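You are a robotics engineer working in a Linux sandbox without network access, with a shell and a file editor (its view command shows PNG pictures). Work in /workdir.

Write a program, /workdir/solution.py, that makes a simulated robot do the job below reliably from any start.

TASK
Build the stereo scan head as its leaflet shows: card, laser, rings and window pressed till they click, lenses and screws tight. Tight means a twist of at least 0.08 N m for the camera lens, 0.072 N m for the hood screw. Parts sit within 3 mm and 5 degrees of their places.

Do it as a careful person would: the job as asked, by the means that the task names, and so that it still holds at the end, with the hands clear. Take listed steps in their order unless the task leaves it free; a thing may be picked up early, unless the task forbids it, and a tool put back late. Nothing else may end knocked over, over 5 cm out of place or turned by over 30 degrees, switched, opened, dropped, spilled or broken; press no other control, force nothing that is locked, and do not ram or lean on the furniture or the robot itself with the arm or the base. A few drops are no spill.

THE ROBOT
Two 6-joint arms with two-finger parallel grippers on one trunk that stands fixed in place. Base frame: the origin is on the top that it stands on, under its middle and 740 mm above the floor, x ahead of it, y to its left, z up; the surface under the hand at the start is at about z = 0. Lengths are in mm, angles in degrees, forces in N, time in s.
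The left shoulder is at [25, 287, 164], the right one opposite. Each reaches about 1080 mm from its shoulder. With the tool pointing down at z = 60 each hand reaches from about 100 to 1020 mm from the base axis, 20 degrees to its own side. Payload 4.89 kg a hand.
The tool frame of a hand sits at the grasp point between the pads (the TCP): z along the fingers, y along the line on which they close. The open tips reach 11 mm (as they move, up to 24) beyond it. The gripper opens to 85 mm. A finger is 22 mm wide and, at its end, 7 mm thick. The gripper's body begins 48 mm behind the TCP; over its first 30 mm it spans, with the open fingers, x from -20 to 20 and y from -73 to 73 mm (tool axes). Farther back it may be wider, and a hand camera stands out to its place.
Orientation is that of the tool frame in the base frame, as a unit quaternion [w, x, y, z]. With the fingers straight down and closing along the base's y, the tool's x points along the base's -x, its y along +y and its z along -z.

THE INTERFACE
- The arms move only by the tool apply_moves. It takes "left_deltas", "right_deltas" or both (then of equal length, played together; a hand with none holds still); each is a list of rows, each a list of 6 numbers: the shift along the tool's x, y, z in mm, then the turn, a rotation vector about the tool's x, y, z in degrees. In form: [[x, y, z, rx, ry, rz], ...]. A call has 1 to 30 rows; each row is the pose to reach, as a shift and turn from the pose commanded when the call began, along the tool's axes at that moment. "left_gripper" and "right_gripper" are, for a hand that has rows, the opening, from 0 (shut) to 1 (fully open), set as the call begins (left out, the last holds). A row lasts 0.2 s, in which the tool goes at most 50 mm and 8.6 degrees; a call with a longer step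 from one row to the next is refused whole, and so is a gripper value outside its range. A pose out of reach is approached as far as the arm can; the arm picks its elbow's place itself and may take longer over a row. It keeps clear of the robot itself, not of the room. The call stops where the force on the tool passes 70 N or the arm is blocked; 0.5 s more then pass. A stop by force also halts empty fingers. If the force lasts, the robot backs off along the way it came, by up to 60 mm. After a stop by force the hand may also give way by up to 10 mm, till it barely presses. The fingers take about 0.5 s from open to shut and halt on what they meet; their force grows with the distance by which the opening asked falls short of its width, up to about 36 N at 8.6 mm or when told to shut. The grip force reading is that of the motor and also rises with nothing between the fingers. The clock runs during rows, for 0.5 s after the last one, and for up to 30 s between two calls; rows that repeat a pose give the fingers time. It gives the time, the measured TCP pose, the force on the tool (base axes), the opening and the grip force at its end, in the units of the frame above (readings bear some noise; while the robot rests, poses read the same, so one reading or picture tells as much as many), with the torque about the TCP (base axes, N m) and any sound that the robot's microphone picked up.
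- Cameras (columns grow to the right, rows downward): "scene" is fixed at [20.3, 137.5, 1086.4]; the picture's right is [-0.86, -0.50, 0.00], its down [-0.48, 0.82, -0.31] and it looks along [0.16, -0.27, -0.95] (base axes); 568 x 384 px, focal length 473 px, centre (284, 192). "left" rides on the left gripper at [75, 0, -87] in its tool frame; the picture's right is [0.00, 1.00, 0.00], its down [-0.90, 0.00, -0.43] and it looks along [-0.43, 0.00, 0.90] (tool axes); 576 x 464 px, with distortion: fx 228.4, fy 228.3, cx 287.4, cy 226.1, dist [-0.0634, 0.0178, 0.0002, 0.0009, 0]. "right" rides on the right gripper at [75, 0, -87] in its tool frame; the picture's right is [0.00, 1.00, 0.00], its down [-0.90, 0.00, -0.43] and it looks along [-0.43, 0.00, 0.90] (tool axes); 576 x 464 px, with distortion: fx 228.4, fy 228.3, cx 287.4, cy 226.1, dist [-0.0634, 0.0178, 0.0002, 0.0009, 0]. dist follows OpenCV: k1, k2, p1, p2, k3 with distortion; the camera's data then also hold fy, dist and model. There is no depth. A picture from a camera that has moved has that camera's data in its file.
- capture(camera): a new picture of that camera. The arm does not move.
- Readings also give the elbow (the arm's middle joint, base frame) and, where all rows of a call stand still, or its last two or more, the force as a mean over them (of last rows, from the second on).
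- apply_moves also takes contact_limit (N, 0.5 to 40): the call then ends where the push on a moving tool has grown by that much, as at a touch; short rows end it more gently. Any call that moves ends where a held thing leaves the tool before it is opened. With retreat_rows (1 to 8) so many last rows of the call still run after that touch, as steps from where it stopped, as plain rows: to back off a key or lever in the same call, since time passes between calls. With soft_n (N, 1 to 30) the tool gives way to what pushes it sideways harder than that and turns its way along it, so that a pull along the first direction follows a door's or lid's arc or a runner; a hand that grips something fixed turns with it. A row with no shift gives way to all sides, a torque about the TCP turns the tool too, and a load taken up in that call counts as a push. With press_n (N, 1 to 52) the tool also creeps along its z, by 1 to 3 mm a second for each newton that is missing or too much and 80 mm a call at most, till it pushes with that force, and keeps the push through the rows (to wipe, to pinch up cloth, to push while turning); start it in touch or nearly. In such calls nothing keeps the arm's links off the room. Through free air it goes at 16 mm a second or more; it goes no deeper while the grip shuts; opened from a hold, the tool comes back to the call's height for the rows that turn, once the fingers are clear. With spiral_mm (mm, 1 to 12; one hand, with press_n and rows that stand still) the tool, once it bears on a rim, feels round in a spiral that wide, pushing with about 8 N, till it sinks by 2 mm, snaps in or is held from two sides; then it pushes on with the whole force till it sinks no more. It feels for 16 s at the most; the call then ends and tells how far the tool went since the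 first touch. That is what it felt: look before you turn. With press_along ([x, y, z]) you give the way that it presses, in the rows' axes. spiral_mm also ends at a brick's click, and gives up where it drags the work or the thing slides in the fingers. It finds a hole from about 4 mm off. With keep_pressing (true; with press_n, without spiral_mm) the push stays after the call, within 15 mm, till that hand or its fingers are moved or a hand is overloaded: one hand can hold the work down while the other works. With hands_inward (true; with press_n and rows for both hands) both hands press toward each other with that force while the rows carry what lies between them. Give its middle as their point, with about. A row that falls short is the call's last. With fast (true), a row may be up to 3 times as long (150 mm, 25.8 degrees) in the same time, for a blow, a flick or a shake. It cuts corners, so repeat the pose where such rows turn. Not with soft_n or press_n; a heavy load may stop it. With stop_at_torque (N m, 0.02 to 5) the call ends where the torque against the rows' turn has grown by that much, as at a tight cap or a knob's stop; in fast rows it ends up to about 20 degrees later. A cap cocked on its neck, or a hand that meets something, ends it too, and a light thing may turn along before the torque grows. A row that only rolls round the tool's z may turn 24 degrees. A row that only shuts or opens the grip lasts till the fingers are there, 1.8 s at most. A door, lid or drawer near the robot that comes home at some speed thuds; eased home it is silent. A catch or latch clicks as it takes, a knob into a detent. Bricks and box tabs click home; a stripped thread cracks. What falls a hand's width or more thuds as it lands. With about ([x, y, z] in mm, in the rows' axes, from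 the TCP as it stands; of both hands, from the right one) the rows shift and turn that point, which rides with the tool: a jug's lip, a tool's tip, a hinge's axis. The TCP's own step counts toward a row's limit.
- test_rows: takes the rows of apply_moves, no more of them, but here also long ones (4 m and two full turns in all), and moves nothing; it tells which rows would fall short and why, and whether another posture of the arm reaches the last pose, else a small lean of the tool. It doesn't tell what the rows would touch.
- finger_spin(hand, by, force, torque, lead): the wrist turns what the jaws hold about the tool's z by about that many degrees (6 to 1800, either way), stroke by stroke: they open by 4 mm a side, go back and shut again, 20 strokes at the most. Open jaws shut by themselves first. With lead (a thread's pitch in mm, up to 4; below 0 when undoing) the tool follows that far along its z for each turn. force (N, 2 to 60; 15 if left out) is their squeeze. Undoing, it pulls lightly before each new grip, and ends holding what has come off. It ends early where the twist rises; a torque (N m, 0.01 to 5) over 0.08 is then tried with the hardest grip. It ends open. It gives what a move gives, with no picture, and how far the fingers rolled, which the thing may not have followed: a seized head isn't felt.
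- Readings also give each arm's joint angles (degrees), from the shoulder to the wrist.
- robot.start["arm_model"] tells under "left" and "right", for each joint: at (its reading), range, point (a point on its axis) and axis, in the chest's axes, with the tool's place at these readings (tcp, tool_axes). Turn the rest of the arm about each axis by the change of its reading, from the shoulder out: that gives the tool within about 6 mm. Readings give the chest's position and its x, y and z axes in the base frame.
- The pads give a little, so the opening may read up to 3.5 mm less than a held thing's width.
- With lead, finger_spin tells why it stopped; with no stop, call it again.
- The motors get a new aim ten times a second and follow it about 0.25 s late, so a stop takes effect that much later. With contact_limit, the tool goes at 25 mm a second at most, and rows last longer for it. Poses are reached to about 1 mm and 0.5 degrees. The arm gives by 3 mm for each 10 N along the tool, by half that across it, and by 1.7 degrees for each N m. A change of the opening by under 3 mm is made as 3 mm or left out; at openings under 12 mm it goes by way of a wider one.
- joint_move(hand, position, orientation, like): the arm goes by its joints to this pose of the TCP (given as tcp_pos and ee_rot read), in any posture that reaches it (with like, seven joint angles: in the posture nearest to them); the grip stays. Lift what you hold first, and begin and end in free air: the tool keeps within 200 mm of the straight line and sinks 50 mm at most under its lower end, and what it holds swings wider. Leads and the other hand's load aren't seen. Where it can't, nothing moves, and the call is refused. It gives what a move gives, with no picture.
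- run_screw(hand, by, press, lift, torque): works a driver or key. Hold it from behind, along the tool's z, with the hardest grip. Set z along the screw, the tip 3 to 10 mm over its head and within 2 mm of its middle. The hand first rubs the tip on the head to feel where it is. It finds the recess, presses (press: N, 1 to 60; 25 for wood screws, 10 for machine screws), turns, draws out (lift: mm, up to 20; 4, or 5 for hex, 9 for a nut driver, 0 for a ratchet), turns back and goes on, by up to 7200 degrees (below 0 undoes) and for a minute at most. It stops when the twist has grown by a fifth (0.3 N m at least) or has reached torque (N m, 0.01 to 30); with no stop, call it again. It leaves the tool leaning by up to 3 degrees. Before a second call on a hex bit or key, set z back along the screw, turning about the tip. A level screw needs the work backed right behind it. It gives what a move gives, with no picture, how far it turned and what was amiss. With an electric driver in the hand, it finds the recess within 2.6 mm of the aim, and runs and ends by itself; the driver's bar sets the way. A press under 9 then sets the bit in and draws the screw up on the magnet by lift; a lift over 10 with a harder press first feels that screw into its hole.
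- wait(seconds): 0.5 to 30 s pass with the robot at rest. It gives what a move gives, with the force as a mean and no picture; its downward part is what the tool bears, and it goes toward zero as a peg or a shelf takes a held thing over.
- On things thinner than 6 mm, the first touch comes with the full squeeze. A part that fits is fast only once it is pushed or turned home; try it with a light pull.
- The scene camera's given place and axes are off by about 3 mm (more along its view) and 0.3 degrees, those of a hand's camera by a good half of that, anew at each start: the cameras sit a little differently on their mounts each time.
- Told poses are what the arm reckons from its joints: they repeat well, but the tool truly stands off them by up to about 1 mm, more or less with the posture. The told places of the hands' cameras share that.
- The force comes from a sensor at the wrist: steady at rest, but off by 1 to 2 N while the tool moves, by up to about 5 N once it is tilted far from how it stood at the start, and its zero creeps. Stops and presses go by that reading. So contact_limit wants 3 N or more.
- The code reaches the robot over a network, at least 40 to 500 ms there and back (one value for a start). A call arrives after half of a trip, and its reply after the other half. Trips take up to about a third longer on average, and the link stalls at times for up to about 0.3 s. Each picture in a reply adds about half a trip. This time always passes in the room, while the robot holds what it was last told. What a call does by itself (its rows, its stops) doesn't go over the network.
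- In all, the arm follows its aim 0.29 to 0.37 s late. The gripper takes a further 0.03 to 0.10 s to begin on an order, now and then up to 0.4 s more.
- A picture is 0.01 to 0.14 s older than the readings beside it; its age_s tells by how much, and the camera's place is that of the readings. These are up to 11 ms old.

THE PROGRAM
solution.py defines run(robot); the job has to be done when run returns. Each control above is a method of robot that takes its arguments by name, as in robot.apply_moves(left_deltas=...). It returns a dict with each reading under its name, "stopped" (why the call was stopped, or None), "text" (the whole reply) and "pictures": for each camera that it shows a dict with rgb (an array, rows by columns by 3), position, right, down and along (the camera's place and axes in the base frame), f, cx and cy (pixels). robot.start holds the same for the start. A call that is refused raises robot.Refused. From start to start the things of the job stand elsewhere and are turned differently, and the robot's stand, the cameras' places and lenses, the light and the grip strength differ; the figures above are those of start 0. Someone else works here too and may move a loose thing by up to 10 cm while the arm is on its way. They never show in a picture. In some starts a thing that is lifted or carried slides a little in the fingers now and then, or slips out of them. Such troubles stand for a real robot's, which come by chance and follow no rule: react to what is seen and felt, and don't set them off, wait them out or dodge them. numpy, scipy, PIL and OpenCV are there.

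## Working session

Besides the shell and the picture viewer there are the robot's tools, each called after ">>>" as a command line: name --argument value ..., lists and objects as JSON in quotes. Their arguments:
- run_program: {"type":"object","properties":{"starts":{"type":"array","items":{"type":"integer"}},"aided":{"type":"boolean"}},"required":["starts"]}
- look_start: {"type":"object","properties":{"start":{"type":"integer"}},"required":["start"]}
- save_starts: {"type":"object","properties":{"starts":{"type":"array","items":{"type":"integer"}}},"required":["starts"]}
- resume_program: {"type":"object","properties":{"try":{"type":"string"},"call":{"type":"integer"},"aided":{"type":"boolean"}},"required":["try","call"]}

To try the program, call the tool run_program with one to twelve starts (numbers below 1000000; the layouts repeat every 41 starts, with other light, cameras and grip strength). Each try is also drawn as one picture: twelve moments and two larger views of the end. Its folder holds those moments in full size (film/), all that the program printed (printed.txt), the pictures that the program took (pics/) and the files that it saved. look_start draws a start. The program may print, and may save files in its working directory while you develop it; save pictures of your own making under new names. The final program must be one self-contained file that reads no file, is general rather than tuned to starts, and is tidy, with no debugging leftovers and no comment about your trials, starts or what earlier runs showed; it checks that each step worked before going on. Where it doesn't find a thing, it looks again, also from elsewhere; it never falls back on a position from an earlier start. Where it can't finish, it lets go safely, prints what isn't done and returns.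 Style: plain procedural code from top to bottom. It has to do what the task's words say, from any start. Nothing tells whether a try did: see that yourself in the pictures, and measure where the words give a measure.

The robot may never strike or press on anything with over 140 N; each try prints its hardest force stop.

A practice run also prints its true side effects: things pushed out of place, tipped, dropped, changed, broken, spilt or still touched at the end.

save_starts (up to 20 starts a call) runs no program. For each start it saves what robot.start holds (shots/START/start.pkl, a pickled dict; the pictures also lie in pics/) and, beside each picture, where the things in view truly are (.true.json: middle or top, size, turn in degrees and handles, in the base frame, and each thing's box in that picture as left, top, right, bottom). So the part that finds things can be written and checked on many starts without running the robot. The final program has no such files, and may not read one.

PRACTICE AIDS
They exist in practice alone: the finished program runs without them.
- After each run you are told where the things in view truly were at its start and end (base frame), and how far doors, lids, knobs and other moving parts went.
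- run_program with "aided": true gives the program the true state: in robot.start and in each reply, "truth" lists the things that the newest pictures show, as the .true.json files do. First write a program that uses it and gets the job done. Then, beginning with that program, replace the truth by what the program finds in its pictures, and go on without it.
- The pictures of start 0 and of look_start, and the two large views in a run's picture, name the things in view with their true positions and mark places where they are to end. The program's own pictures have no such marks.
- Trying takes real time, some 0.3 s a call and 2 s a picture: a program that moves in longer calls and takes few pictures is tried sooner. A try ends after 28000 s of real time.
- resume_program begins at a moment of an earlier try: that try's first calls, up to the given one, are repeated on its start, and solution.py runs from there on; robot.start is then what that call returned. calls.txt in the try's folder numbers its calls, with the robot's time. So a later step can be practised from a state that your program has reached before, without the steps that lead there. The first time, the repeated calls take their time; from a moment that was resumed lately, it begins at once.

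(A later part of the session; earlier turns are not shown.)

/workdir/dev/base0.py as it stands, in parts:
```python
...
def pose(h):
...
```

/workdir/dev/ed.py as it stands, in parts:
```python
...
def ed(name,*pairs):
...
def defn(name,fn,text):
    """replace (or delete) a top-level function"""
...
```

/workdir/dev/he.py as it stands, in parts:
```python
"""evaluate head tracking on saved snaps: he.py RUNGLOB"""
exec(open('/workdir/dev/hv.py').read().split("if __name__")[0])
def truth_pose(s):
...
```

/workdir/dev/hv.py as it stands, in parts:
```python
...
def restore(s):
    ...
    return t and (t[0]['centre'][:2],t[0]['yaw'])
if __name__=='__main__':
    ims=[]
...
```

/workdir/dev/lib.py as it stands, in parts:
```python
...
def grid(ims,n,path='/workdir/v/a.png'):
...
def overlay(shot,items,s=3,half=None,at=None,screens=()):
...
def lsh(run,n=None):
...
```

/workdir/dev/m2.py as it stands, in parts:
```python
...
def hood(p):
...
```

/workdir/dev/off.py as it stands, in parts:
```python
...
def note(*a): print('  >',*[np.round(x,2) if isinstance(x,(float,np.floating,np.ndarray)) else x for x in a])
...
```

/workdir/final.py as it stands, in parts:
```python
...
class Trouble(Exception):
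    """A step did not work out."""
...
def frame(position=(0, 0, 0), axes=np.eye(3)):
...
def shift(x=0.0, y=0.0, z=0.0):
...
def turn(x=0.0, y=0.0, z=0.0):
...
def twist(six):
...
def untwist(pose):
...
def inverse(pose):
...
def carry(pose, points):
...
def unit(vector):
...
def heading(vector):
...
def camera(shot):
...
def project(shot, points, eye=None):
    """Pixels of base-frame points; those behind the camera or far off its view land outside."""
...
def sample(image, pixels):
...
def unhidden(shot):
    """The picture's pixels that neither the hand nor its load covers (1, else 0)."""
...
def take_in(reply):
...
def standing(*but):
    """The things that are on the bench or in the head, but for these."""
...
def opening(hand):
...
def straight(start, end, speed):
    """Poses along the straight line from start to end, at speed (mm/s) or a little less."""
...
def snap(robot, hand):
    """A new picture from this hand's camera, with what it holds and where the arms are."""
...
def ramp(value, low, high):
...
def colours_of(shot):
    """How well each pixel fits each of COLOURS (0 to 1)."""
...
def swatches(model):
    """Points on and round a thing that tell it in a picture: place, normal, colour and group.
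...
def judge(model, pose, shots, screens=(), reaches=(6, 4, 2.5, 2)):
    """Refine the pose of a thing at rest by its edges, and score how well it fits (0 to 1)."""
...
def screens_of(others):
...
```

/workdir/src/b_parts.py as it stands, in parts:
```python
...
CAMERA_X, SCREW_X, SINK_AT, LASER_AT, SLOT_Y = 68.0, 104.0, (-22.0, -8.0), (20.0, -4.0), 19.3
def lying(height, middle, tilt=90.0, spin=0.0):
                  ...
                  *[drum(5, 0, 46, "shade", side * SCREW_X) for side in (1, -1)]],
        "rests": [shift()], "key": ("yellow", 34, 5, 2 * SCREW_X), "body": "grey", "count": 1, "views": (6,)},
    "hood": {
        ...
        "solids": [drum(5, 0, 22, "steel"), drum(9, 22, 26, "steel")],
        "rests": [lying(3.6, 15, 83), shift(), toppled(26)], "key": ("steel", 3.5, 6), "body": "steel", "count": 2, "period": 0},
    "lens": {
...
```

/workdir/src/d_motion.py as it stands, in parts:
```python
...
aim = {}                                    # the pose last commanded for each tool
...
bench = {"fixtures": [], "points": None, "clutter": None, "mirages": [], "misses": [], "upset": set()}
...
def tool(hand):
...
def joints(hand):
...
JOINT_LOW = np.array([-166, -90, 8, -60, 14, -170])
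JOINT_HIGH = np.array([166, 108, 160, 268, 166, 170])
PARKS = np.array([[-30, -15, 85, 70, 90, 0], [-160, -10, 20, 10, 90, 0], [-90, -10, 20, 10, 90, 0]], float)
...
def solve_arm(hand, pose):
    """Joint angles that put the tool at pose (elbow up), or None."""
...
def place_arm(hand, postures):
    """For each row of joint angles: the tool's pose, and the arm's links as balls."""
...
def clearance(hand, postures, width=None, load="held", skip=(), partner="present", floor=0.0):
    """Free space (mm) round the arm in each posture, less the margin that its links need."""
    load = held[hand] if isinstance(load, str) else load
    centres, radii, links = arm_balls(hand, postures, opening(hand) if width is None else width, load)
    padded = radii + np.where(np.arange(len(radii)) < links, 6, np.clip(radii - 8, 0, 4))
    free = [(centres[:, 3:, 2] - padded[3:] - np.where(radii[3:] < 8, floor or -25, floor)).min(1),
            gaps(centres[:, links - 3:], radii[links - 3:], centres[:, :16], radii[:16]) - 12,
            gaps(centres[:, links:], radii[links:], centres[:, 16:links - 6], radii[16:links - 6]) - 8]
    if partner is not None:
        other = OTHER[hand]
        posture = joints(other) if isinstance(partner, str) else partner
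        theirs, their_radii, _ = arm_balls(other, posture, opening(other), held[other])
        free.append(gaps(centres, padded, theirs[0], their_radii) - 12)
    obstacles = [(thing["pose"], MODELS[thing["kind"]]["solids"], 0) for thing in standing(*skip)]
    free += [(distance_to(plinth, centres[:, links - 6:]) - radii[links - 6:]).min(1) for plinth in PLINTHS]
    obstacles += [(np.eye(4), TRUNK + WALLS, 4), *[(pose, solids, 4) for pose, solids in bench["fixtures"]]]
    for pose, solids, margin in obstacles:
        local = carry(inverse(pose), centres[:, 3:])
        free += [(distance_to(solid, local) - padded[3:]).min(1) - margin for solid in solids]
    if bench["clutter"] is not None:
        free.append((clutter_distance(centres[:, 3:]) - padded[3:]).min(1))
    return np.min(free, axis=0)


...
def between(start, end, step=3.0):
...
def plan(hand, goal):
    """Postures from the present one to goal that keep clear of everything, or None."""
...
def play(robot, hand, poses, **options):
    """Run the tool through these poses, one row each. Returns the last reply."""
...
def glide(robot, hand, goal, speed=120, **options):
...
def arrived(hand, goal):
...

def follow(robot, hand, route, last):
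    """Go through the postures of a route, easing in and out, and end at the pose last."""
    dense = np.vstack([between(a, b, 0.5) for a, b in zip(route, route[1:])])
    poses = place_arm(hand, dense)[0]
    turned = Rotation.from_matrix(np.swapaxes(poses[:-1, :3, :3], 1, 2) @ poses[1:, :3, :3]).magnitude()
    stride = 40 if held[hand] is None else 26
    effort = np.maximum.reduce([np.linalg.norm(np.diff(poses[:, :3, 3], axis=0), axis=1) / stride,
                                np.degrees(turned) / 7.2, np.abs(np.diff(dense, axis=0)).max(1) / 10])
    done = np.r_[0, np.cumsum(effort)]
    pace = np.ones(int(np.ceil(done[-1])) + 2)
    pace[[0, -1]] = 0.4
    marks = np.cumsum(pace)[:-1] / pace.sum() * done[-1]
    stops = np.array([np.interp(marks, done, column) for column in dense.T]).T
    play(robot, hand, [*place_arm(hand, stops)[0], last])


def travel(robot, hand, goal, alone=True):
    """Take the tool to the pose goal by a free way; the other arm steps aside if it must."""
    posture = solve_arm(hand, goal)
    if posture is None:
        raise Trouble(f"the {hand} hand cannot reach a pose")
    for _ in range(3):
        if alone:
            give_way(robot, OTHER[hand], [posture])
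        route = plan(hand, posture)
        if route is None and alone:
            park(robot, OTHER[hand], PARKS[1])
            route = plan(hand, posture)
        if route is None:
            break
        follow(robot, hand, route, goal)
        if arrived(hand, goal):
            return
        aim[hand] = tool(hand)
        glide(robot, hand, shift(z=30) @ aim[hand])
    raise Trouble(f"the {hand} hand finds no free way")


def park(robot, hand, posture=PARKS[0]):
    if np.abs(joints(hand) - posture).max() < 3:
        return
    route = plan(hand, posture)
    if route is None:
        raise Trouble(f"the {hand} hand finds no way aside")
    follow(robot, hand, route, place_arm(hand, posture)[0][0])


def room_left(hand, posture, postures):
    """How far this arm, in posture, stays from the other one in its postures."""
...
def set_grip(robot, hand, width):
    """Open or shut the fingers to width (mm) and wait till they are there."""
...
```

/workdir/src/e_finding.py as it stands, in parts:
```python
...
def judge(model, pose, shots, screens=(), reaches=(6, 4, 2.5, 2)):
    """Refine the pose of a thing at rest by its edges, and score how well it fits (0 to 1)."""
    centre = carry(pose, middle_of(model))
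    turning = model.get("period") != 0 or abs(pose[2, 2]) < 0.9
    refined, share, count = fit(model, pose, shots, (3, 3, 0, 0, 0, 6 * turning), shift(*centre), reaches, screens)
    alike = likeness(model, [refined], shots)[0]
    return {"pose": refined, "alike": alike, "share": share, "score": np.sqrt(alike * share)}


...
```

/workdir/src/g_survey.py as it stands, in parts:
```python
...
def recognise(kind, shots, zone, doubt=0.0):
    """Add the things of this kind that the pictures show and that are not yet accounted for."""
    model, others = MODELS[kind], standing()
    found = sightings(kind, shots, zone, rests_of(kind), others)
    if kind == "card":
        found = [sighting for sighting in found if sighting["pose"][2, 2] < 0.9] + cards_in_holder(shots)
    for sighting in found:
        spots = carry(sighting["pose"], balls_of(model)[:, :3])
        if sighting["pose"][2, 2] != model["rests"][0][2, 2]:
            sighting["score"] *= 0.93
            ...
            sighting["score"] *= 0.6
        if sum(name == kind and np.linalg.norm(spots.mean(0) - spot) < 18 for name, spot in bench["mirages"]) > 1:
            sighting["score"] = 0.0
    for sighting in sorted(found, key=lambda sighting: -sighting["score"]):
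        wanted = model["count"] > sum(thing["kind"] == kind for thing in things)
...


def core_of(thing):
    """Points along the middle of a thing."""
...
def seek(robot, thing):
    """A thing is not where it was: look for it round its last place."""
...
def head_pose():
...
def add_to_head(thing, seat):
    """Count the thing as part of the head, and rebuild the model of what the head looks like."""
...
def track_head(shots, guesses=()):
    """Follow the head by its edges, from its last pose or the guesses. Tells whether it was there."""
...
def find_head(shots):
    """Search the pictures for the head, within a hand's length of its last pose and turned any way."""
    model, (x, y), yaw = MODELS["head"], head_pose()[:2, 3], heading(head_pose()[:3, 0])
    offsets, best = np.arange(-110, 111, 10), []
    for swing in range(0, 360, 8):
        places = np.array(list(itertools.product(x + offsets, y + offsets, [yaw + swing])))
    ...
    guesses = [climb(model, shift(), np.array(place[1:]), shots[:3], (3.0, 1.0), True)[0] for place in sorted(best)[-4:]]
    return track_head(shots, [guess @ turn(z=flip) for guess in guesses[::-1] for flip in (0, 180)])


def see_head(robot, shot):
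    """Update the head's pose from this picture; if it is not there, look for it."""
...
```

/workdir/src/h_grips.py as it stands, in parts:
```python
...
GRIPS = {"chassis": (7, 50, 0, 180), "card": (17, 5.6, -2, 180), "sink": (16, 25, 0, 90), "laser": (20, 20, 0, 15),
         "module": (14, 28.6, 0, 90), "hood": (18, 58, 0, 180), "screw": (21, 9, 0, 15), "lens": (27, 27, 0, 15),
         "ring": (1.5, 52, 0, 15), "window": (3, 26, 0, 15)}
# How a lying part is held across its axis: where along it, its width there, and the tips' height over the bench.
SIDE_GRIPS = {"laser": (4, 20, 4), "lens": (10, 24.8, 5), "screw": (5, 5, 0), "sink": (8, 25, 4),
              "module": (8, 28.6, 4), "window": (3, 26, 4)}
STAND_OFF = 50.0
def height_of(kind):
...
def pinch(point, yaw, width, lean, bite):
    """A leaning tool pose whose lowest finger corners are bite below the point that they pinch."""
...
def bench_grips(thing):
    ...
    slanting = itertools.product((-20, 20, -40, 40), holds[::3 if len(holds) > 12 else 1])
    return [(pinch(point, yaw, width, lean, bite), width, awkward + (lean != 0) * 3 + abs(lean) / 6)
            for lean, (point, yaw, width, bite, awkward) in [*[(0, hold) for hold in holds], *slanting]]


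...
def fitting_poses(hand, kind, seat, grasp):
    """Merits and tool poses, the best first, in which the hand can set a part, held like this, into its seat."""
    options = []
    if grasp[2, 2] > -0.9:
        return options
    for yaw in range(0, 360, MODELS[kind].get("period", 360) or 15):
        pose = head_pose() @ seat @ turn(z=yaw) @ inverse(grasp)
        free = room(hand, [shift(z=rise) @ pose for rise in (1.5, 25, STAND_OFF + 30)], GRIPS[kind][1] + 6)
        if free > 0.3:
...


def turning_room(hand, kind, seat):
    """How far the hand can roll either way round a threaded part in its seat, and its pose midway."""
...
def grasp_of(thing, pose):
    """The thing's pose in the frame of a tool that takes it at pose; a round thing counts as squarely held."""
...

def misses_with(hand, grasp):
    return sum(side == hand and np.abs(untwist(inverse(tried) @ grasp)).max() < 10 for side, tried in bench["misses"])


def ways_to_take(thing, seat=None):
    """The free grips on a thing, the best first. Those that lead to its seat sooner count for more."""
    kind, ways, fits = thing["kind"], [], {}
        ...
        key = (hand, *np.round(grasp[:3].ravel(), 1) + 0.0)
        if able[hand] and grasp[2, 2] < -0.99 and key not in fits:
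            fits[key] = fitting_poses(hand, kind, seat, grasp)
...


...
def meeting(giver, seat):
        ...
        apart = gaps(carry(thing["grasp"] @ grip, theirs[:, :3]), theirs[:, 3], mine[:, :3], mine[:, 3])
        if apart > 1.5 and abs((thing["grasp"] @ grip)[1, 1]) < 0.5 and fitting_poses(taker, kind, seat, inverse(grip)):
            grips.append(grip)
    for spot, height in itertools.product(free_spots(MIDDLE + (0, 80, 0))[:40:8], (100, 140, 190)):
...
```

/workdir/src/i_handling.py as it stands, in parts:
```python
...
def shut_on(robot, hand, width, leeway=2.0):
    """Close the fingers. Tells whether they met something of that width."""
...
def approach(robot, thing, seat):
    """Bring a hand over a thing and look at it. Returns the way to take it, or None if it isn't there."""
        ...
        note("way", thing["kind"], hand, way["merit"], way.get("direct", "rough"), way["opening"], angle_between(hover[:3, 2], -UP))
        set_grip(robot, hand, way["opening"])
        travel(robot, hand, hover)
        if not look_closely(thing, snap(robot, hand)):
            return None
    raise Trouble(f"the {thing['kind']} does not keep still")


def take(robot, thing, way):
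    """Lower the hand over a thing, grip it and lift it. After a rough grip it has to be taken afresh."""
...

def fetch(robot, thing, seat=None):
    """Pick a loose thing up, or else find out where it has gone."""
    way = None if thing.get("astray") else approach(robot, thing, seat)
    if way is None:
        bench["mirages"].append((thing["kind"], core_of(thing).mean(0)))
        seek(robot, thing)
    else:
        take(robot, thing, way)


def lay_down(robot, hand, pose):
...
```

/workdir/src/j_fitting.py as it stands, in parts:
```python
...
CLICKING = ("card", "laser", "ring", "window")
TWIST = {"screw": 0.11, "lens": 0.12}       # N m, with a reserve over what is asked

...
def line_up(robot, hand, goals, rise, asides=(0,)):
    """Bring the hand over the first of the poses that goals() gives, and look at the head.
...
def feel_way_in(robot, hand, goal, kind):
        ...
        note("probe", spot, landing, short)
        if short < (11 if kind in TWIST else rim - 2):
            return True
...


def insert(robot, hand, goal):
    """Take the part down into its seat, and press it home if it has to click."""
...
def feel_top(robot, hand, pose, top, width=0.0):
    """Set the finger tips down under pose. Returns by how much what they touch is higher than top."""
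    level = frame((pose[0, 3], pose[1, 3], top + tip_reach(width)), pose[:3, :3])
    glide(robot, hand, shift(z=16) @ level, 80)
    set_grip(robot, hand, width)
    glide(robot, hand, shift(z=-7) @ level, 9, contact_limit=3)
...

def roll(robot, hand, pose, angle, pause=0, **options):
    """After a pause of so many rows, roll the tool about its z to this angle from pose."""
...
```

```bash
cd /workdir; cat > /tmp/e.py <<'E'
import sys; sys.path.insert(0,'/workdir/dev')
from ed import *
ed('d_motion.py','[166, 108, 160, 268','[166, 108, 157.5, 268','centres[:, :16], radii[:16]) - 12,','centres[:, :16], radii[:16]) - 29,')
defn('d_motion.py','travel','''
def go_to(robot, hand, posture):
    """Take the arm to a posture by a free way. Tells whether it got there."""
    route, goal = plan(hand, posture), place_arm(hand, posture)[0][0]
    if route is None:
        return False
    follow(robot, hand, route, goal)
    if arrived(hand, goal):
        return True
    aim[hand] = tool(hand)
    glide(robot, hand, shift(z=30) @ aim[hand])
    return False


def travel(robot, hand, goal, alone=True):
    """Take the tool to the pose goal; the other arm steps aside if it must."""
    posture = solve_arm(hand, goal)
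    if posture is None:
        raise Trouble(f"the {hand} hand cannot reach a pose")
    for attempt in range(3):
        if attempt == 2:
            park(robot, hand)
        if alone:
            give_way(robot, OTHER[hand], posture, attempt > 0)
        if go_to(robot, hand, posture):
            return
    raise Trouble(f"the {hand} hand finds no free way")
''')
defn('d_motion.py','park','''
def park(robot, hand, posture=PARKS[0]):
    return np.abs(joints(hand) - posture).max() < 3 or go_to(robot, hand, posture)
''')
defn('d_motion.py','give_way','''
def give_way(robot, hand, posture, surely):
    """Park this arm, if it can be done, where it leaves the other one room on its way to posture."""
    way = between(joints(OTHER[hand]), posture, 8)
    options = [PARKS[1], PARKS[0]] if surely else [joints(hand), *PARKS]
    for option in sorted(options, key=lambda option: -min(room_left(hand, option, way), 50)):
        if park(robot, hand, option):
            return
''')
ed('d_motion.py','def follow(robot, hand, route, last):\n    """Go through the postures of a route, easing in and out, and end at the pose last."""','def follow(robot, hand, route):\n    """Go through the postures of a route, easing in and out."""',
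'    play(robot, hand, [*place_arm(hand, stops)[0], last])','    play(robot, hand, [*place_arm(hand, stops)[0], poses[-1]])','follow(robot, hand, route, goal)','follow(robot, hand, route)')
defn('h_grips.py','misses_with','''
def misses_with(hand, grasp):
    """How often this hand has failed with about this grasp, either way round."""
    changes = [tried @ inverse(grasp) for side, tried in bench["misses"] if side == hand]
    return sum(np.abs(np.diag(change)).min() > 0.98 and np.linalg.norm(change[:3, 3]) < 10 for change in changes)
''')
ed('i_handling.py','''        set_grip(robot, hand, way["opening"])
        travel(robot, hand, hover)
''','''        set_grip(robot, hand, way["opening"])
        try:
            travel(robot, hand, hover)
        except Trouble:
            bench["misses"].append((hand, grasp_of(thing, way["pose"])))
            raise
''')
E
python3 /tmp/e.py; grep -n "park(\|give_way\|follow(" src/*.py
```

```text
src/d_motion.py:266:def follow(robot, hand, route):
src/d_motion.py:287:    follow(robot, hand, route)
src/d_motion.py:302:            park(robot, hand)
src/d_motion.py:304:            give_way(robot, OTHER[hand], posture, attempt > 0)
src/d_motion.py:310:def park(robot, hand, posture=PARKS[0]):
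src/d_motion.py:321:def give_way(robot, hand, posture, surely):
src/d_motion.py:326:        if park(robot, hand, option):
src/g_survey.py:27:        park(robot, hand)
src/k_job.py:110:            park(robot, hand)
```

```bash
cd /workdir; for k in card sink laser module hood window; do echo $k $(grep -h "> fitted $k" runs/03[01]*/log.txt | awk '{print $4}' | sort -n); done; grep -h "> tightened" runs/03[01]*/log.txt | awk '{print $3,$NF}' | sort | tr '\n' ';'; echo; dev/lg 031_start1 200 | grep -E "^  >" | grep -v found | head -20
```

```text
card -1.22 -1.12 -1.02 -1.02 -0.72 -0.72 -0.62 -0.42 True True True True
sink -0.72 -0.62 -0.52 -0.42 -0.32 -0.32 -0.22 True True True True 1.38
laser -0.32 -0.32 -0.22 -0.12 -0.02 True True True True 0.08 0.08 0.28
module -0.12 -0.12 -0.02 True True True True True True True True 0.08 0.08 0.08 0.18 0.18 0.18 0.28 0.28 0.38 0.38 0.48 0.58 0.58
hood -0.92 -0.82 -0.82 -0.52 -0.42 -0.32 -0.12 True True True True True 1.18
window -1.02 -0.62 0.08
lens -0.42;lens -0.52;lens -0.72;lens -0.72;lens -0.72;lens -0.82;lens -0.82;lens 10.48;lens 8.28;screw -0.12;screw -0.12;screw -0.12;screw -0.12;screw -0.22;screw -0.22;screw -0.22;screw -0.22;screw -0.22;screw -0.22;screw -0.22;screw -0.22;screw -0.22;screw -0.22;screw -0.22;screw -0.22;screw -0.22;screw -0.32;screw -0.32;screw -0.32;screw -0.32;screw -0.32;screw -0.32;screw -0.32;screw -0.32;screw -0.32;screw -0.42;screw -0.42;screw -0.42;screw -0.42;screw -0.42;screw -0.42;screw -0.42;screw -0.52;screw -0.52;screw -0.52;screw -0.52;screw -0.72;screw -0.72;screw -0.72;screw -0.72;screw -0.82;screw -0.82;screw -0.82;screw -0.92;screw -0.92;screw -0.92;screw -0.92;screw -0.92;screw -0.92;screw -0.92;screw -0.92;screw -0.92;screw -0.92;screw -0.92;screw -0.92;screw -0.92;screw -0.92;screw -0.92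;screw -0.92;screw -1.02;screw -1.02;screw -1.02;screw -1.02;screw -1.02;screw -1.02;screw -1.02;screw -1.02;screw -1.12;screw -1.12;screw -1.12;screw -1.12;screw -1.22;screw -1.22;screw 1.58;
  > calibrated left chassis 0.97 [ 0.18 -0.93 -5.08 -0.12  0.44 -0.02]
  > calibrated right chassis 0.96 [-0.75  1.85 -4.27 -0.05 -0.28 -0.1 ]
  > close chassis [0.88 0.55 0.88 0.55 0.88 0.55] 0.8 [ 0.5   0.77  0.    0.    0.   -0.19]
  > way chassis right 18.08 False 66 0.0
  > close chassis [0.49 0.56 0.49 0.36 0.49 0.56] 0.26 [ 0.32 -0.2   0.    0.    0.    0.  ]
  > close chassis [0.89 0.55 0.89 0.55 0.89 0.55] 0.79 [-0.22 -0.01  0.    0.    0.   -0.03]
  > way chassis right 18.09 False 66 0.0
  > close chassis [0.5  0.56 0.5  0.36 0.5  0.56] 0.26 [ 0.57  0.01  0.    0.    0.   -0.05]
```

```bash
cd /workdir; cat > /tmp/a.py <<'E'
exec(open('/workdir/dev/hv.py').read())
S=[s for s in lsh('031_start1') if s['by']=='approach']
for s in S[:1]:
    restore(s); t=[t for t in things if t['kind']=='chassis'][0]; m=MODELS['chassis']
    print(judge(m,t['pose'],[s],screens_of(standing(t))))
    sw=swatches(m); P=carry(t['pose'],sw[:,:3]); px=project(s,P); N=sw[:,3:6]@t['pose'][:3,:3].T; f=(unit(camera(s)[:3,3]-P)*N).sum(1)
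    w=np.where(sw[:,7]<0,ramp(abs(f),.45,.25),ramp(f,.15,.6))*sample(unhidden(s),px[None])[0]
    for g in np.unique(sw[:,7]):
        k=sw[:,7]==g; c=int(sw[k][0,6]); v=sample(colours_of(s)[c],px[k][None])[0]; print(g,COLOURS[c],w[k].sum().round(1),((v*w[k]).sum()/(w[k].sum()+1e-6)).round(2))
    grid([overlay(s,[(m,t['pose'])],s=2,half=(288,200))],1)
E
python3 /tmp/a.py
```

```text
Traceback (most recent call last):
  File "/tmp/a.py", line 1, in <module>
    exec(open('/workdir/dev/hv.py').read())
    ~~~~^^^^^^^^^^^^^^^^^^^^^^^^^^^^^^^^^^^
  File "<string>", line 11, in <module>
IndexError: list index out of range
```

View /workdir/v/a.png

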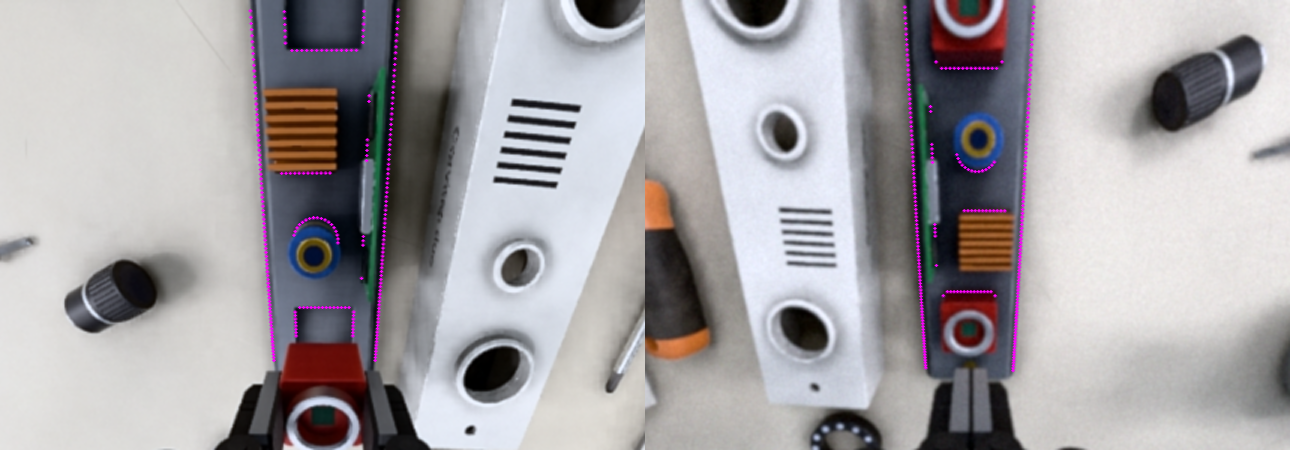

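```bash
cd /workdir; sed -i "s/^if __name__=='__main__':/if __name__=='__main__' and sys.argv[0].endswith('hv.py'):/" dev/hv.py; python3 /tmp/a.py
```

```text
{'pose': array([[ -0.99,  -0.11,   0.  , 187.23],
       [  0.11,  -0.99,   0.  , -75.96],
       [  0.  ,   0.  ,   1.  ,   0.  ],
       [  0.  ,   0.  ,   0.  ,   1.  ]]), 'alike': np.float64(0.2604163175706178), 'share': 0.9330512274780136, 'score': np.float64(0.4929318053895175)}
-6.0 grey 0.0 0.0
-5.0 grey 19.1 0.21
-4.0 grey 2.0 1.0
-3.0 grey 0.0 0.0
-2.0 grey 17.8 0.11
-1.0 grey 13.8 0.07
0.0 grey 0.1 1.0
1.0 grey 44.4 1.0
2.0 yellow 0.2 0.64
3.0 yellow 0.2 1.0
```

View /workdir/v/a.png

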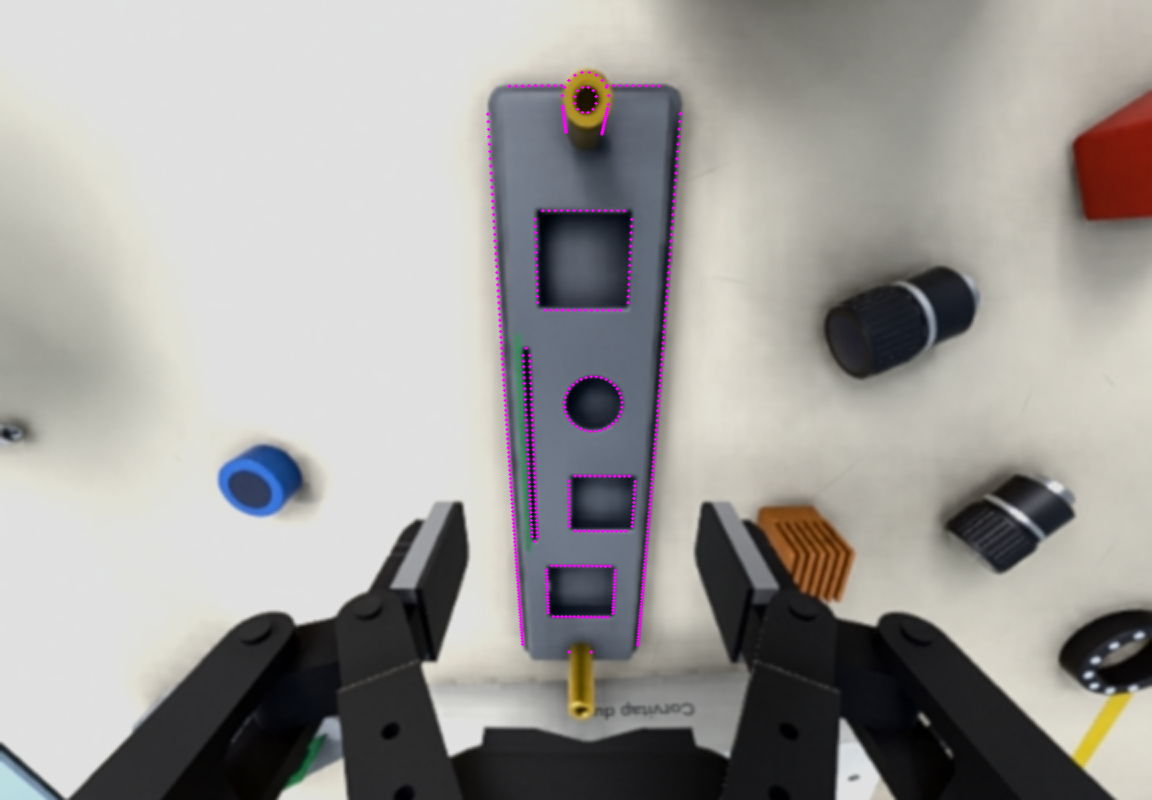

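```bash
cd /workdir; cat > /tmp/a.py <<'E'
exec(open('/workdir/dev/hv.py').read())
for run in sorted(glob.glob('/workdir/runs/03[01]_*')):
    L=open(run+'/log.txt').read().split('\n'); out=[]
    for i,l in enumerate(L):
        m=re.match(r'  > close (chassis|hood|holder)',l)
        if not m: continue
        n=int(re.match(r'#(\d+)',[x for x in L[:i] if ' snap ' in x][-1])[1]); s=pickle.load(open(f'{run}/sh/{n:04d}.pkl','rb')); restore(s)
        k=m[1]; t=[t for t in things if t['kind']==k][0]
        R=[judge(MODELS[k],t['pose']@shift(x=a)@turn(z=f),[s],screens_of(standing(t))) for a in (0,-5,5) for f in (0,180)]
        far=[r['share'] for r in R[1:] if np.abs(untwist(inverse(R[0]['pose'])@r['pose'])).max()>1.5]
        out.append(f"{k[:3]} {R[0]['share']:.2f}/{max(far+[0]):.2f} a{R[0]['alike']:.2f}")
    print(run[-11:],' | '.join(out[:6]))
E
python3 /tmp/a.py
```

```text
/030_start0 
/030_start1 
030_start10 Traceback (most recent call last):
  File "/tmp/a.py", line 9, in <module>
    R=[judge(MODELS[k],t['pose']@shift(x=a)@turn(z=f),[s],screens_of(standing(t))) for a in (0,-5,5) for f in (0,180)]
       ~~~~~^^^^^^^^^^^^^^^^^^^^^^^^^^^^^^^^^^^^^^^^^^^^^^^^^^^^^^^^^^^^^^^^^^^^^^
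  File "/workdir/src/e_finding.py", line 155, in judge
    refined, share, count = fit(model, pose, shots, (3, 3, 0, 0, 0, 6 * turning), shift(*centre), reaches, screens)
                            ~~~^^^^^^^^^^^^^^^^^^^^^^^^^^^^^^^^^^^^^^^^^^^^^^^^^^^^^^^^^^^^^^^^^^^^^^^^^^^^^^^^^^^^
  File "/workdir/src/c_vision.py", line 131, in fit
    edges = visible_edges(model, pose, shot, screens)
  File "/workdir/src/c_vision.py", line 91, in visible_edges
    return edges[in_view(shot, carry(pose, edges[:, :3]), screens)] if len(edges) else edges
                 ~~~~~~~^^^^^^^^^^^^^^^^^^^^^^^^^^^^^^^^^^^^^^^^^^
  File "/workdir/src/c_vision.py", line 61, in in_view
    height, width = shot["layers"].shape[:2]
                    ~~~~^^^^^^^^^^
KeyError: 'layers'
```

```bash
cd /workdir; sed -i 's/03\[01\]_\*/031_*/' /tmp/a.py; python3 /tmp/a.py
```

```text
/031_start0 cha 0.97/0.78 a0.41 | hol 0.87/0.89 a0.82
/031_start1 cha 0.98/0.79 a0.80 | cha 0.93/0.70 a0.26 | cha 0.99/0.79 a0.79 | cha 0.96/0.73 a0.26
031_start11 cha 0.99/0.79 a0.79 | hol 0.86/0.85 a0.93 | hoo 0.96/0.69 a0.96
031_start14 cha 0.99/0.76 a0.59 | hol 0.95/0.91 a0.86 | hoo 0.95/0.67 a0.98
/031_start2 cha 0.99/0.78 a0.76 | hol 0.94/0.92 a0.79 | hoo 0.90/0.69 a0.96
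/031_start3 cha 0.92/0.76 a0.65 | hol 0.92/0.88 a0.82 | hoo 0.88/0.63 a1.00
/031_start5 cha 1.00/0.79 a0.77 | hol 0.90/0.84 a0.88 | hoo 0.74/0.54 a0.98
/031_start6 cha 0.99/0.79 a0.76 | hol 0.94/0.91 a0.83 | hoo 0.06/0.05 a0.13 | hoo 0.93/0.65 a1.00
/031_start7 cha 0.99/0.78 a0.39 | cha 0.73/0.97 a0.43 | cha 0.99/0.76 a0.59 | hol 0.98/0.94 a0.86 | hoo 0.95/0.68 a0.96
/031_start9 cha 0.99/0.79 a0.75 | hol 0.95/0.93 a0.85 | hoo 0.89/0.62 a1.00
```

```bash
cd /workdir; sed -i 's/"key": ("yellow", 34, 5, 2 \* SCREW_X), "body": "grey"/"key": ("yellow", 34, 5, 2 * SCREW_X), "body": None/' src/b_parts.py; python3 /tmp/a.py | cut -c1-80; cat dev/stock.py; nproc
```

```text
/031_start0 cha 0.97/0.78 a0.30 | hol 0.87/0.89 a0.82
/031_start1 cha 0.98/0.79 a0.94 | cha 0.93/0.70 a0.46 | cha 0.99/0.79 a0.94 | ch
031_start11 cha 0.99/0.79 a0.97 | hol 0.86/0.85 a0.93 | hoo 0.96/0.69 a0.96
031_start14 cha 0.99/0.76 a0.96 | hol 0.95/0.91 a0.86 | hoo 0.95/0.67 a0.98
/031_start2 cha 0.99/0.78 a0.88 | hol 0.94/0.92 a0.79 | hoo 0.90/0.69 a0.96
/031_start3 cha 0.92/0.76 a0.94 | hol 0.92/0.88 a0.82 | hoo 0.88/0.63 a1.00
/031_start5 cha 1.00/0.79 a0.95 | hol 0.90/0.84 a0.88 | hoo 0.74/0.54 a0.98
/031_start6 cha 0.99/0.79 a0.94 | hol 0.94/0.91 a0.83 | hoo 0.06/0.05 a0.13 | ho
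/031_start7 cha 0.99/0.78 a0.30 | cha 0.73/0.97 a0.91 | cha 0.99/0.76 a0.95 | ho
/031_start9 cha 0.99/0.79 a0.93 | hol 0.95/0.93 a0.85 | hoo 0.89/0.62 a1.00
"""offline: replay the first take_stock of a run from its snaps"""
exec(open('/workdir/dev/p3.py').read().split("if __name__")[0])
import resource
def note(*a): pass
def replay(run):
    S=lsh(run); sv=[]
    for s in S:
        if s['by']!='survey': break
        sv.append(s)
    cal=[s for s in S if s['by']=='calibrate']; later=[s for s in S if s['by'] not in('survey','calibrate')]
    tr=truths(sv); things.clear(); bench.update(clutter=None,points=None)
    m=(later[0] if later else cal[-1])['mount']; mount.update(m); del S,cal,later
    pairs=[sv[i:i+2] for i in range(0,len(sv)-1,2)]; shots=[s for s in sv if s['tool'][2,2]<-0.95]
    bench['points']=np.vstack([depth_points(*p) for p in pairs]); map_clutter()
    for kind in ("chassis","hood","holder","driver","card","module","laser","window","ring","lens","sink","screw"): recognise(kind,shots,BENCH)
    map_clutter()
    print(run,len(things),*[f"{t['kind'][:3]}{t['score']:.2f}"+tag(t,tr).split('|')[0] for t in things],f'{time.process_time():.0f}s',resource.getrusage(0).ru_maxrss//1024,'MB')
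if __name__=='__main__':
    for r in sys.argv[1].split(','): replay(r)
2
```

```bash
cd /workdir; cat > /tmp/e.py <<'E'
import sys; sys.path.insert(0,'/workdir/dev')
from ed import *
ed('b_parts.py','"key": ("yellow", 34, 5, 2 * SCREW_X), "body": None, "count": 1, "views": (6,)}','"key": ("yellow", 34, 5, 2 * SCREW_X), "body": "grey", "count": 1, "views": (6,),\n        "by edges": 0.85}',
'lying(3.6, 15, 83)','lying(3.6, 15, 83.8)')
ed('e_finding.py','''    return {"pose": refined, "alike": alike, "share": share, "score": np.sqrt(alike * share)}''','''    weight = model.get("by edges", 0.5)
    return {"pose": refined, "alike": alike, "share": share, "score": alike ** (1 - weight) * share ** weight}''')
ed('g_survey.py','''        if sum(name == kind and np.linalg.norm(spots.mean(0) - spot) < 18 for name, spot in bench["mirages"]) > 1:
            sighting["score"] = 0.0
''','''        sighting["score"] *= 0.87 ** sum(name == kind and np.linalg.norm(spots.mean(0) - spot) < 18
                                         for name, spot in bench["mirages"])
''','''within a hand's length of its last pose and turned any way."""''','''within a hand's length of its last pose."""''','for swing in range(0, 360, 8):','for swing in range(-64, 65, 8):',
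'''    return track_head(shots, [guess @ turn(z=flip) for guess in guesses[::-1] for flip in (0, 180)])''','''    return track_head(shots, [guess @ shift(x=along) for guess in guesses[::-1] for along in (0, -6, 6)])''')
defn('i_handling.py','fetch','''
def fetch(robot, thing, seat=None):
    """Pick a loose thing up, or else find out where it has gone."""
    if not thing.get("astray"):
        way = approach(robot, thing, seat)
        if way is not None:
            return take(robot, thing, way)
        bench["mirages"].append((thing["kind"], core_of(thing).mean(0)))
    seek(robot, thing)
''')
E
python3 /tmp/e.py; dev/lg 031_start11 150 | awk '/===== 8/{f=1} f' | grep -E "^  >|TRUE|gripper': 0.0|snap" | head -75 | sed 's/  */ /g' | cut -c1-130
```

```text
 > way screw right 7.12 rough 36.66 26.37
#521 snap right by approach
 > close screw [0.71 0.42 0.72 0.59 0.4 ] 0.88 [-0.1 1.46 -0.81 1.96 0. -0.24]
 > short -0.56
#525 1562.0 {'right': 1, 'right_gripper': 0.0} r:[178.8, -350.4, 26.6] F[0.2, 0.5, 2.9] w26.0 
 > way screw right 30.39 False 21 0.0
#534 snap right by approach
 > close screw [0.79 0.58 0.79 0.79 0.69 0.69 0.67 0.36 0.09] 0.89 [ 0.19 -1.22 1.53 2.67 0. -0.33]
 > way screw left 11.32 False 21 20.0
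#539 snap left by approach
 > close screw [0.65 0.67 0.68 0.64 0.52 0.18] 0.77 [ 0.09 1.26 0.74 0.89 -0. -0.11]
 > short 0.21
#543 1613.0 {'left': 1, 'left_gripper': 0.0} l:[289.0, -339.3, 27.9] F[-0.7, 0.7, 2.5] w3.9 
 > handover [-0.15 -0.72 0.31 0.26 0.23 0.07]
#550 1629.0 {'right': 1, 'right_gripper': 0.0} r:[343.0, -38.5, 115.2] F[-1.8, -2.3, -1.1] w0.0 
 > TROUBLE the right hand missed the screw
 > way screw right 29.18 False 21 0.0
#564 snap right by approach
 > close screw [0.76 0.37 0.64 0.34 0.33 0.31] 0.91 [-0.24 1.5 -1.95 4.04 0. -0.5 ]
 > short 7.49
 > TROUBLE the right hand missed the screw
 > way screw right 26.04 False 21 0.0
#572 snap right by approach
 > close screw [0.69 0.45 0.74 0.46] 0.94 [-0.23 -0.95 -1.89 -2.69 0. 0.33]
 > short 5.59
 > TROUBLE the right hand missed the screw
#580 snap left by survey
#582 snap left by survey
#584 snap left by survey
#586 snap left by survey
#588 snap left by survey
#590 snap left by survey
#592 snap left by survey
#594 snap left by survey
#596 snap left by survey
#598 snap left by survey
#600 snap left by survey
#602 snap left by survey
#604 snap left by survey
#606 snap left by survey
#610 snap right by survey
#612 snap right by survey
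#614 snap right by survey
#616 snap right by survey
#618 snap right by survey
#620 snap right by survey
#622 snap right by survey
#624 snap right by survey
#626 snap right by survey
#628 snap right by survey
#630 snap right by survey
#632 snap right by survey
 > head 0.99 1 3323 [-0.16 -0.02 0. 0. 0. 0.06]
 > found holder 0.93 [ 392.53 -370.54 0. ] [0. 0. 1.]
 > found driver 0.82 [ 484.05 -279.23 3.69] [-0.04 1. 0.07]
 > found window 0.81 [ 489.39 -366.33 0. ] [0. 0. 1.]
 > found ring 0.84 [401.98 127.86 0. ] [0. 0. 1.]
 > found ring 0.77 [541.73 174.71 0. ] [0. 0. 1.]
 > found lens 0.93 [494. 80.53 12. ] [ 0.11 -0.99 0.05]
 > found lens 0.82 [ 337.16 -163.93 12. ] [-1. -0.01 0.05]
 > found screw 0.8 [ 298.95 -340.16 1.77] [-0.99 -0.01 0.12]
 > way screw right 15.23 False 21 0.0
#636 snap right by approach
 > close screw [0.74 0.6 0.61 0.6 0.5 0.4 ] 0.87 [ 0.19 1.02 1.58 3.9 -0. -0.48]
 > short 9.69
 > TROUBLE the right hand missed the screw
 > way screw right 12.04 False 21 0.0
#644 snap right by approach
 > close screw [0.78 0.55 0.75 0.51 0.2 ] 0.92 [ 0.01 -1.11 0.12 -3.12 0. 0.38]
 > short 9.39
 > TROUBLE the right hand missed the screw
 > way screw left 11.29 False 21 20.0
#653 snap left by approach
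 > close screw [0.62 0.69 0.65 0.62 0.49] 0.8 [ 3.54 1.38 28.83 176.19 -0. -21.63]
 > way screw left 10.61 False 21 20.0
```

```bash
cd /workdir; cat > /tmp/e.py <<'E'
import sys; sys.path.insert(0,'/workdir/dev')
from ed import *
ed('h_grips.py','"screw": (5, 5, 0)','"screw": (5, 4, 0)',
'''    return [(pinch(point, yaw, width, lean, bite), width, awkward + (lean != 0) * 3 + abs(lean) / 6)
            for lean, (point, yaw, width, bite, awkward) in [*[(0, hold) for hold in holds], *slanting]]
''','''    grips = [(pinch(point, yaw, width, lean, bite), width, awkward + (lean != 0) * 3 + abs(lean) / 6)
             for lean, (point, yaw, width, bite, awkward) in [*[(0, hold) for hold in holds], *slanting]]
    if thing["kind"] == "screw" and abs(thing["pose"][2, 2]) < 0.9:
        head, yaw = carry(thing["pose"], (0, 0, 24)), heading(thing["pose"][:3, 2])
        grips[:0] = [(pinch(head, yaw + flip, 9, lean, head[2]), 9, 0) for flip, lean in ((0, 45), (180, -45))]
    return grips
''',
'''    if grasp[2, 2] > -0.9:
        return options
''','''    if grasp[2, 2] > (-0.7 if kind == "screw" else -0.9):
        return options
    lowest = 14 if kind == "screw" else 1.5     # a screw drops the rest of the way
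''','for rise in (1.5, 25, STAND_OFF + 30)], GRIPS[kind][1] + 6)','for rise in (lowest, 25, STAND_OFF + 30)], GRIPS[kind][1] + 6)',
'if able[hand] and grasp[2, 2] < -0.99 and key not in fits:','if able[hand] and (grasp[2, 2] < -0.99 or awkward == 0) and key not in fits:',
'''        if apart > 1.5 and abs((thing["grasp"] @ grip)[1, 1]) < 0.5 and fitting_poses(taker, kind, seat, inverse(grip)):
''','''        crossed = abs((thing["grasp"] @ grip)[1, 1]) < 0.5      # crossed fingers would skew a screw
        if apart > 1.5 and crossed != (kind == "screw") and fitting_poses(taker, kind, seat, inverse(grip)):
''')
defn('i_handling.py','take','''
def pinch_up(robot, hand, way):
    """Shut the fingers on a thing; where they ride up on a thin one, open and shut them again."""
    level = tool(hand)[2, 3]
    for _ in range(3):
        if not shut_on(robot, hand, way["width"], 6 if "settled" in way else 2):
            return False
        note("rose", tool(hand)[2, 3] - level)
        if way["width"] > 10 or tool(hand)[2, 3] < level + 0.55:
            return True
        set_grip(robot, hand, way["width"] + 7)
        glide(robot, hand, shift(z=level - aim[hand][2, 3]) @ aim[hand], 20)
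    return False


def take(robot, thing, way):
    """Lower the hand over a thing, grip it and lift it. After a rough grip it has to be taken afresh."""
    hand, pose, rough = way["hand"], way["pose"], "settled" in way
    if abs(opening(hand) - way["opening"]) > 3:
        set_grip(robot, hand, way["opening"])
    glide(robot, hand, pose @ shift(z=-STAND_OFF + 8))
    glide(robot, hand, pose @ shift(z=-8), 40, contact_limit=5)
    if np.linalg.norm(tool(hand)[:3, 3] - pose[:3, 3]) < 10:
        over = shift(z=3) @ pose
        play(robot, hand, [*straight(aim[hand], over, 20), over,
                           *straight(over, shift(z=-4 if way["width"] < 10 else -0.3) @ pose, 7)], contact_limit=3)
    short = tool(hand)[2, 3] - pose[2, 3]
    note("short", short, untwist(inverse(pose) @ tool(hand)))
    if short > 2.5 or not pinch_up(robot, hand, way):
        set_grip(robot, hand, way["opening"])
        glide(robot, hand, pose @ shift(z=-STAND_OFF), 60)
        bench["misses"].append((hand, grasp_of(thing, pose)))
        raise Trouble(f"the {hand} hand missed the {thing['kind']}")
    reached = shift(z=-short * (way["width"] < 10)) @ tool(hand)
    thing.update(pose=way.get("settled", thing["pose"]), misfit=rough or thing.get("misfit"))
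    thing.update(grasp=grasp_of(thing, pose @ shift(*(inverse(pose) @ reached)[:3, 3] * (1, 0, 1))),
                 ground=pose @ grasp_of(thing, pose), state="held", width=opening(hand))
    thing.pop("holder", None)
    held[hand] = thing
    glide(robot, hand, shift(z=4) @ pose @ shift(z=-STAND_OFF), 60)
''')
E
python3 /tmp/e.py
```

```text
(no output)
```

```bash
cd /workdir; cat > /tmp/e.py <<'E'
import sys; sys.path.insert(0,'/workdir/dev')
from ed import *
s=open('/workdir/src/j_fitting.py').read()
s=s[:s.index('def roll(')]+'''def roll(robot, hand, pose, angle, pause=1, **options):
    """After a pause of so many rows, roll the tool about its z to this angle from pose."""
    start = untwist(inverse(pose) @ aim[hand])[5]
    angles = [start] * pause + list(np.linspace(start, angle, int(abs(angle - start) / 23.5) + 2)[1:])
    play(robot, hand, [pose @ turn(z=angle) for angle in angles], **options)


def stroke(robot, hand, pose, kind, start, by):
    """From this roll angle, turn the part on by so many degrees. Tells whether that met the twist asked."""
    roll(robot, hand, pose, start)
    stop = take_in(robot.finger_spin(hand=hand, by=float(by), lead=0.01, **TWIST[kind]))["stopped"] or ""
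    aim[hand] = pose @ turn(z=untwist(inverse(pose) @ tool(hand))[5])
    if np.linalg.norm(tool(hand)[:3, 3] - pose[:3, 3]) > 0.9:
        play(robot, hand, [aim[hand]])
    note("spin", stop, untwist(inverse(pose) @ tool(hand))) if stop else 0
    return "rose to the torque" in stop or any(float(twist) > 0.088 for twist in re.findall(r"([\\d.]+) N m", stop))


def standing_out(robot, hand, over, thing):
    """Feel how far a threaded part's top stands above where it should."""
    glide(robot, hand, shift(z=8) @ aim[hand], 40) if False else 0
    return feel_top(robot, hand, over, carry(thing["pose"], (0, 0, height_of(thing["kind"])))[2])


def turn_screw(robot, hand, over, half, thing):
    """Spin a screw home with quick strokes, in which the pads slip at last, and try its twist.

    Returns whether it held the twist, and how far its head still stands off the hood.
    """
    top, roof = carry(thing["pose"], (0, 0, height_of("screw")))[2], head_pose()[2, 3] + ROOF
    excess, tight = feel_top(robot, hand, over, top), False
    if not -2.8 < excess < 7.5:
        return False, excess
    level = feel_top(robot, hand, over, roof, 16)
    pose = frame((*over[:2, 3], tool(hand)[2, 3] + 0.5), over[:3, :3])
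    for _ in range(int((max(excess - level + 0.2, 0) / SCREW_PITCH * 360 + 480) / (2 * half))):
        roll(robot, hand, pose, -half, 2, **{hand + "_gripper": 0.2})
        roll(robot, hand, pose, half, 2, **{hand + "_gripper": 0.0})
    set_grip(robot, hand, 16)
    for _ in range(5):
        tight = tight or stroke(robot, hand, pose, "screw", -half, 2 * half)
    return tight, feel_top(robot, hand, over, top) - level


def turn_lens(robot, hand, over, half, thing):
    """Turn a lens in till two strokes in a row meet the twist. Returns whether they did, and how high it stands."""
    glide(robot, hand, shift(z=22) @ over, 80)
    glide(robot, hand, over, 25, contact_limit=4)
    pose, firm = aim[hand] if tool(hand)[2, 3] > over[2, 3] + 3 else over, 0
    for _ in range(int(1500 / (2 * half)) + 3):
        firm = firm + 1 if stroke(robot, hand, pose, "lens", *((-20, 40) if firm else (-half, 2 * half))) else 0
        if firm == 2 or "hold nothing" in now["text"]:
            break
    return firm == 2, feel_top(robot, hand, over, carry(thing["pose"], (0, 0, height_of("lens")))[2])


def tighten(robot, thing, seat):
    """Screw a started part in, and check that it is tight and has gone right down."""
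    kind = thing["kind"]
    hand = max(HANDS, key=lambda hand: min(turning_room(hand, kind, seat)[0], 30) + 8 * (hand == thing["hand"]))
    if turning_room(hand, kind, seat)[0] < 10:
        raise Trouble(f"there is no room to turn the {kind}")
    set_grip(robot, hand, GRIPS[kind][1] + 9)
    over = line_up(robot, hand, lambda: [turning_room(hand, kind, seat)[1]], STAND_OFF)
    thing.update(pose=head_pose() @ seat, rounds=thing["rounds"] + 1)
    tight, excess = (turn_screw if kind == "screw" else turn_lens)(robot, hand, over, turning_room(hand, kind, seat)[0], thing)
    glide(robot, hand, shift(z=STAND_OFF) @ aim[hand])
    note("tightened", kind, tight, excess)
    if excess < -2.8:
        thing.update(state="loose", astray=True)
    elif excess > 2.2 and thing["rounds"] > 1:
        thing.update(state="loose", misfit=True, pose=shift(z=excess) @ thing["pose"])
    seated = -2.8 <= excess < (0.5 if kind == "screw" else 1.8)
    if not seated or not tight and thing["rounds"] < 3:
        raise Trouble(f"the {kind} is not tight")
    if not tight:
        print(f"the {kind} is turned as tight as the fingers can, but its twist could not be read")
    add_to_head(thing, seat)
    see_head(robot, snap(robot, hand))
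'''
open('/workdir/src/j_fitting.py','w').write(s)
defn('j_fitting.py','standing_out','')
ed('j_fitting.py','TWIST = {"screw": 0.11, "lens": 0.12}       # N m, with a reserve over what is asked',
'TWIST = {"screw": {"torque": 0.08, "force": 60}, "lens": {"torque": 0.12}}     # with a reserve over what is asked\nSCREW_PITCH = 0.7',
'''    glide(robot, hand, shift(z=16) @ level, 80)
''','''    if aim[hand][2, 3] < level[2, 3] + 8:
        glide(robot, hand, shift(z=level[2, 3] + 12 - aim[hand][2, 3]) @ aim[hand], 40)
    glide(robot, hand, shift(z=16) @ level, 80)
''','if short < (11 if kind in TWIST else rim - 2):','if short < {"screw": 16.5, "lens": 11}.get(kind, rim - 2):')
E
python3 /tmp/e.py; sed -n '/^def feel_top/,/^def fit_part/p' src/j_fitting.py
```

```text
def feel_top(robot, hand, pose, top, width=0.0):
    """Set the finger tips down under pose. Returns by how much what they touch is higher than top."""
    level = frame((pose[0, 3], pose[1, 3], top + tip_reach(width)), pose[:3, :3])
    if aim[hand][2, 3] < level[2, 3] + 8:
        glide(robot, hand, shift(z=level[2, 3] + 12 - aim[hand][2, 3]) @ aim[hand], 40)
    glide(robot, hand, shift(z=16) @ level, 80)
    set_grip(robot, hand, width)
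    glide(robot, hand, shift(z=-7) @ level, 9, contact_limit=3)
    note("top", tool(hand)[2, 3] - level[2, 3])
    return tool(hand)[2, 3] - level[2, 3]


def fit_part(robot, hand, seat):
```

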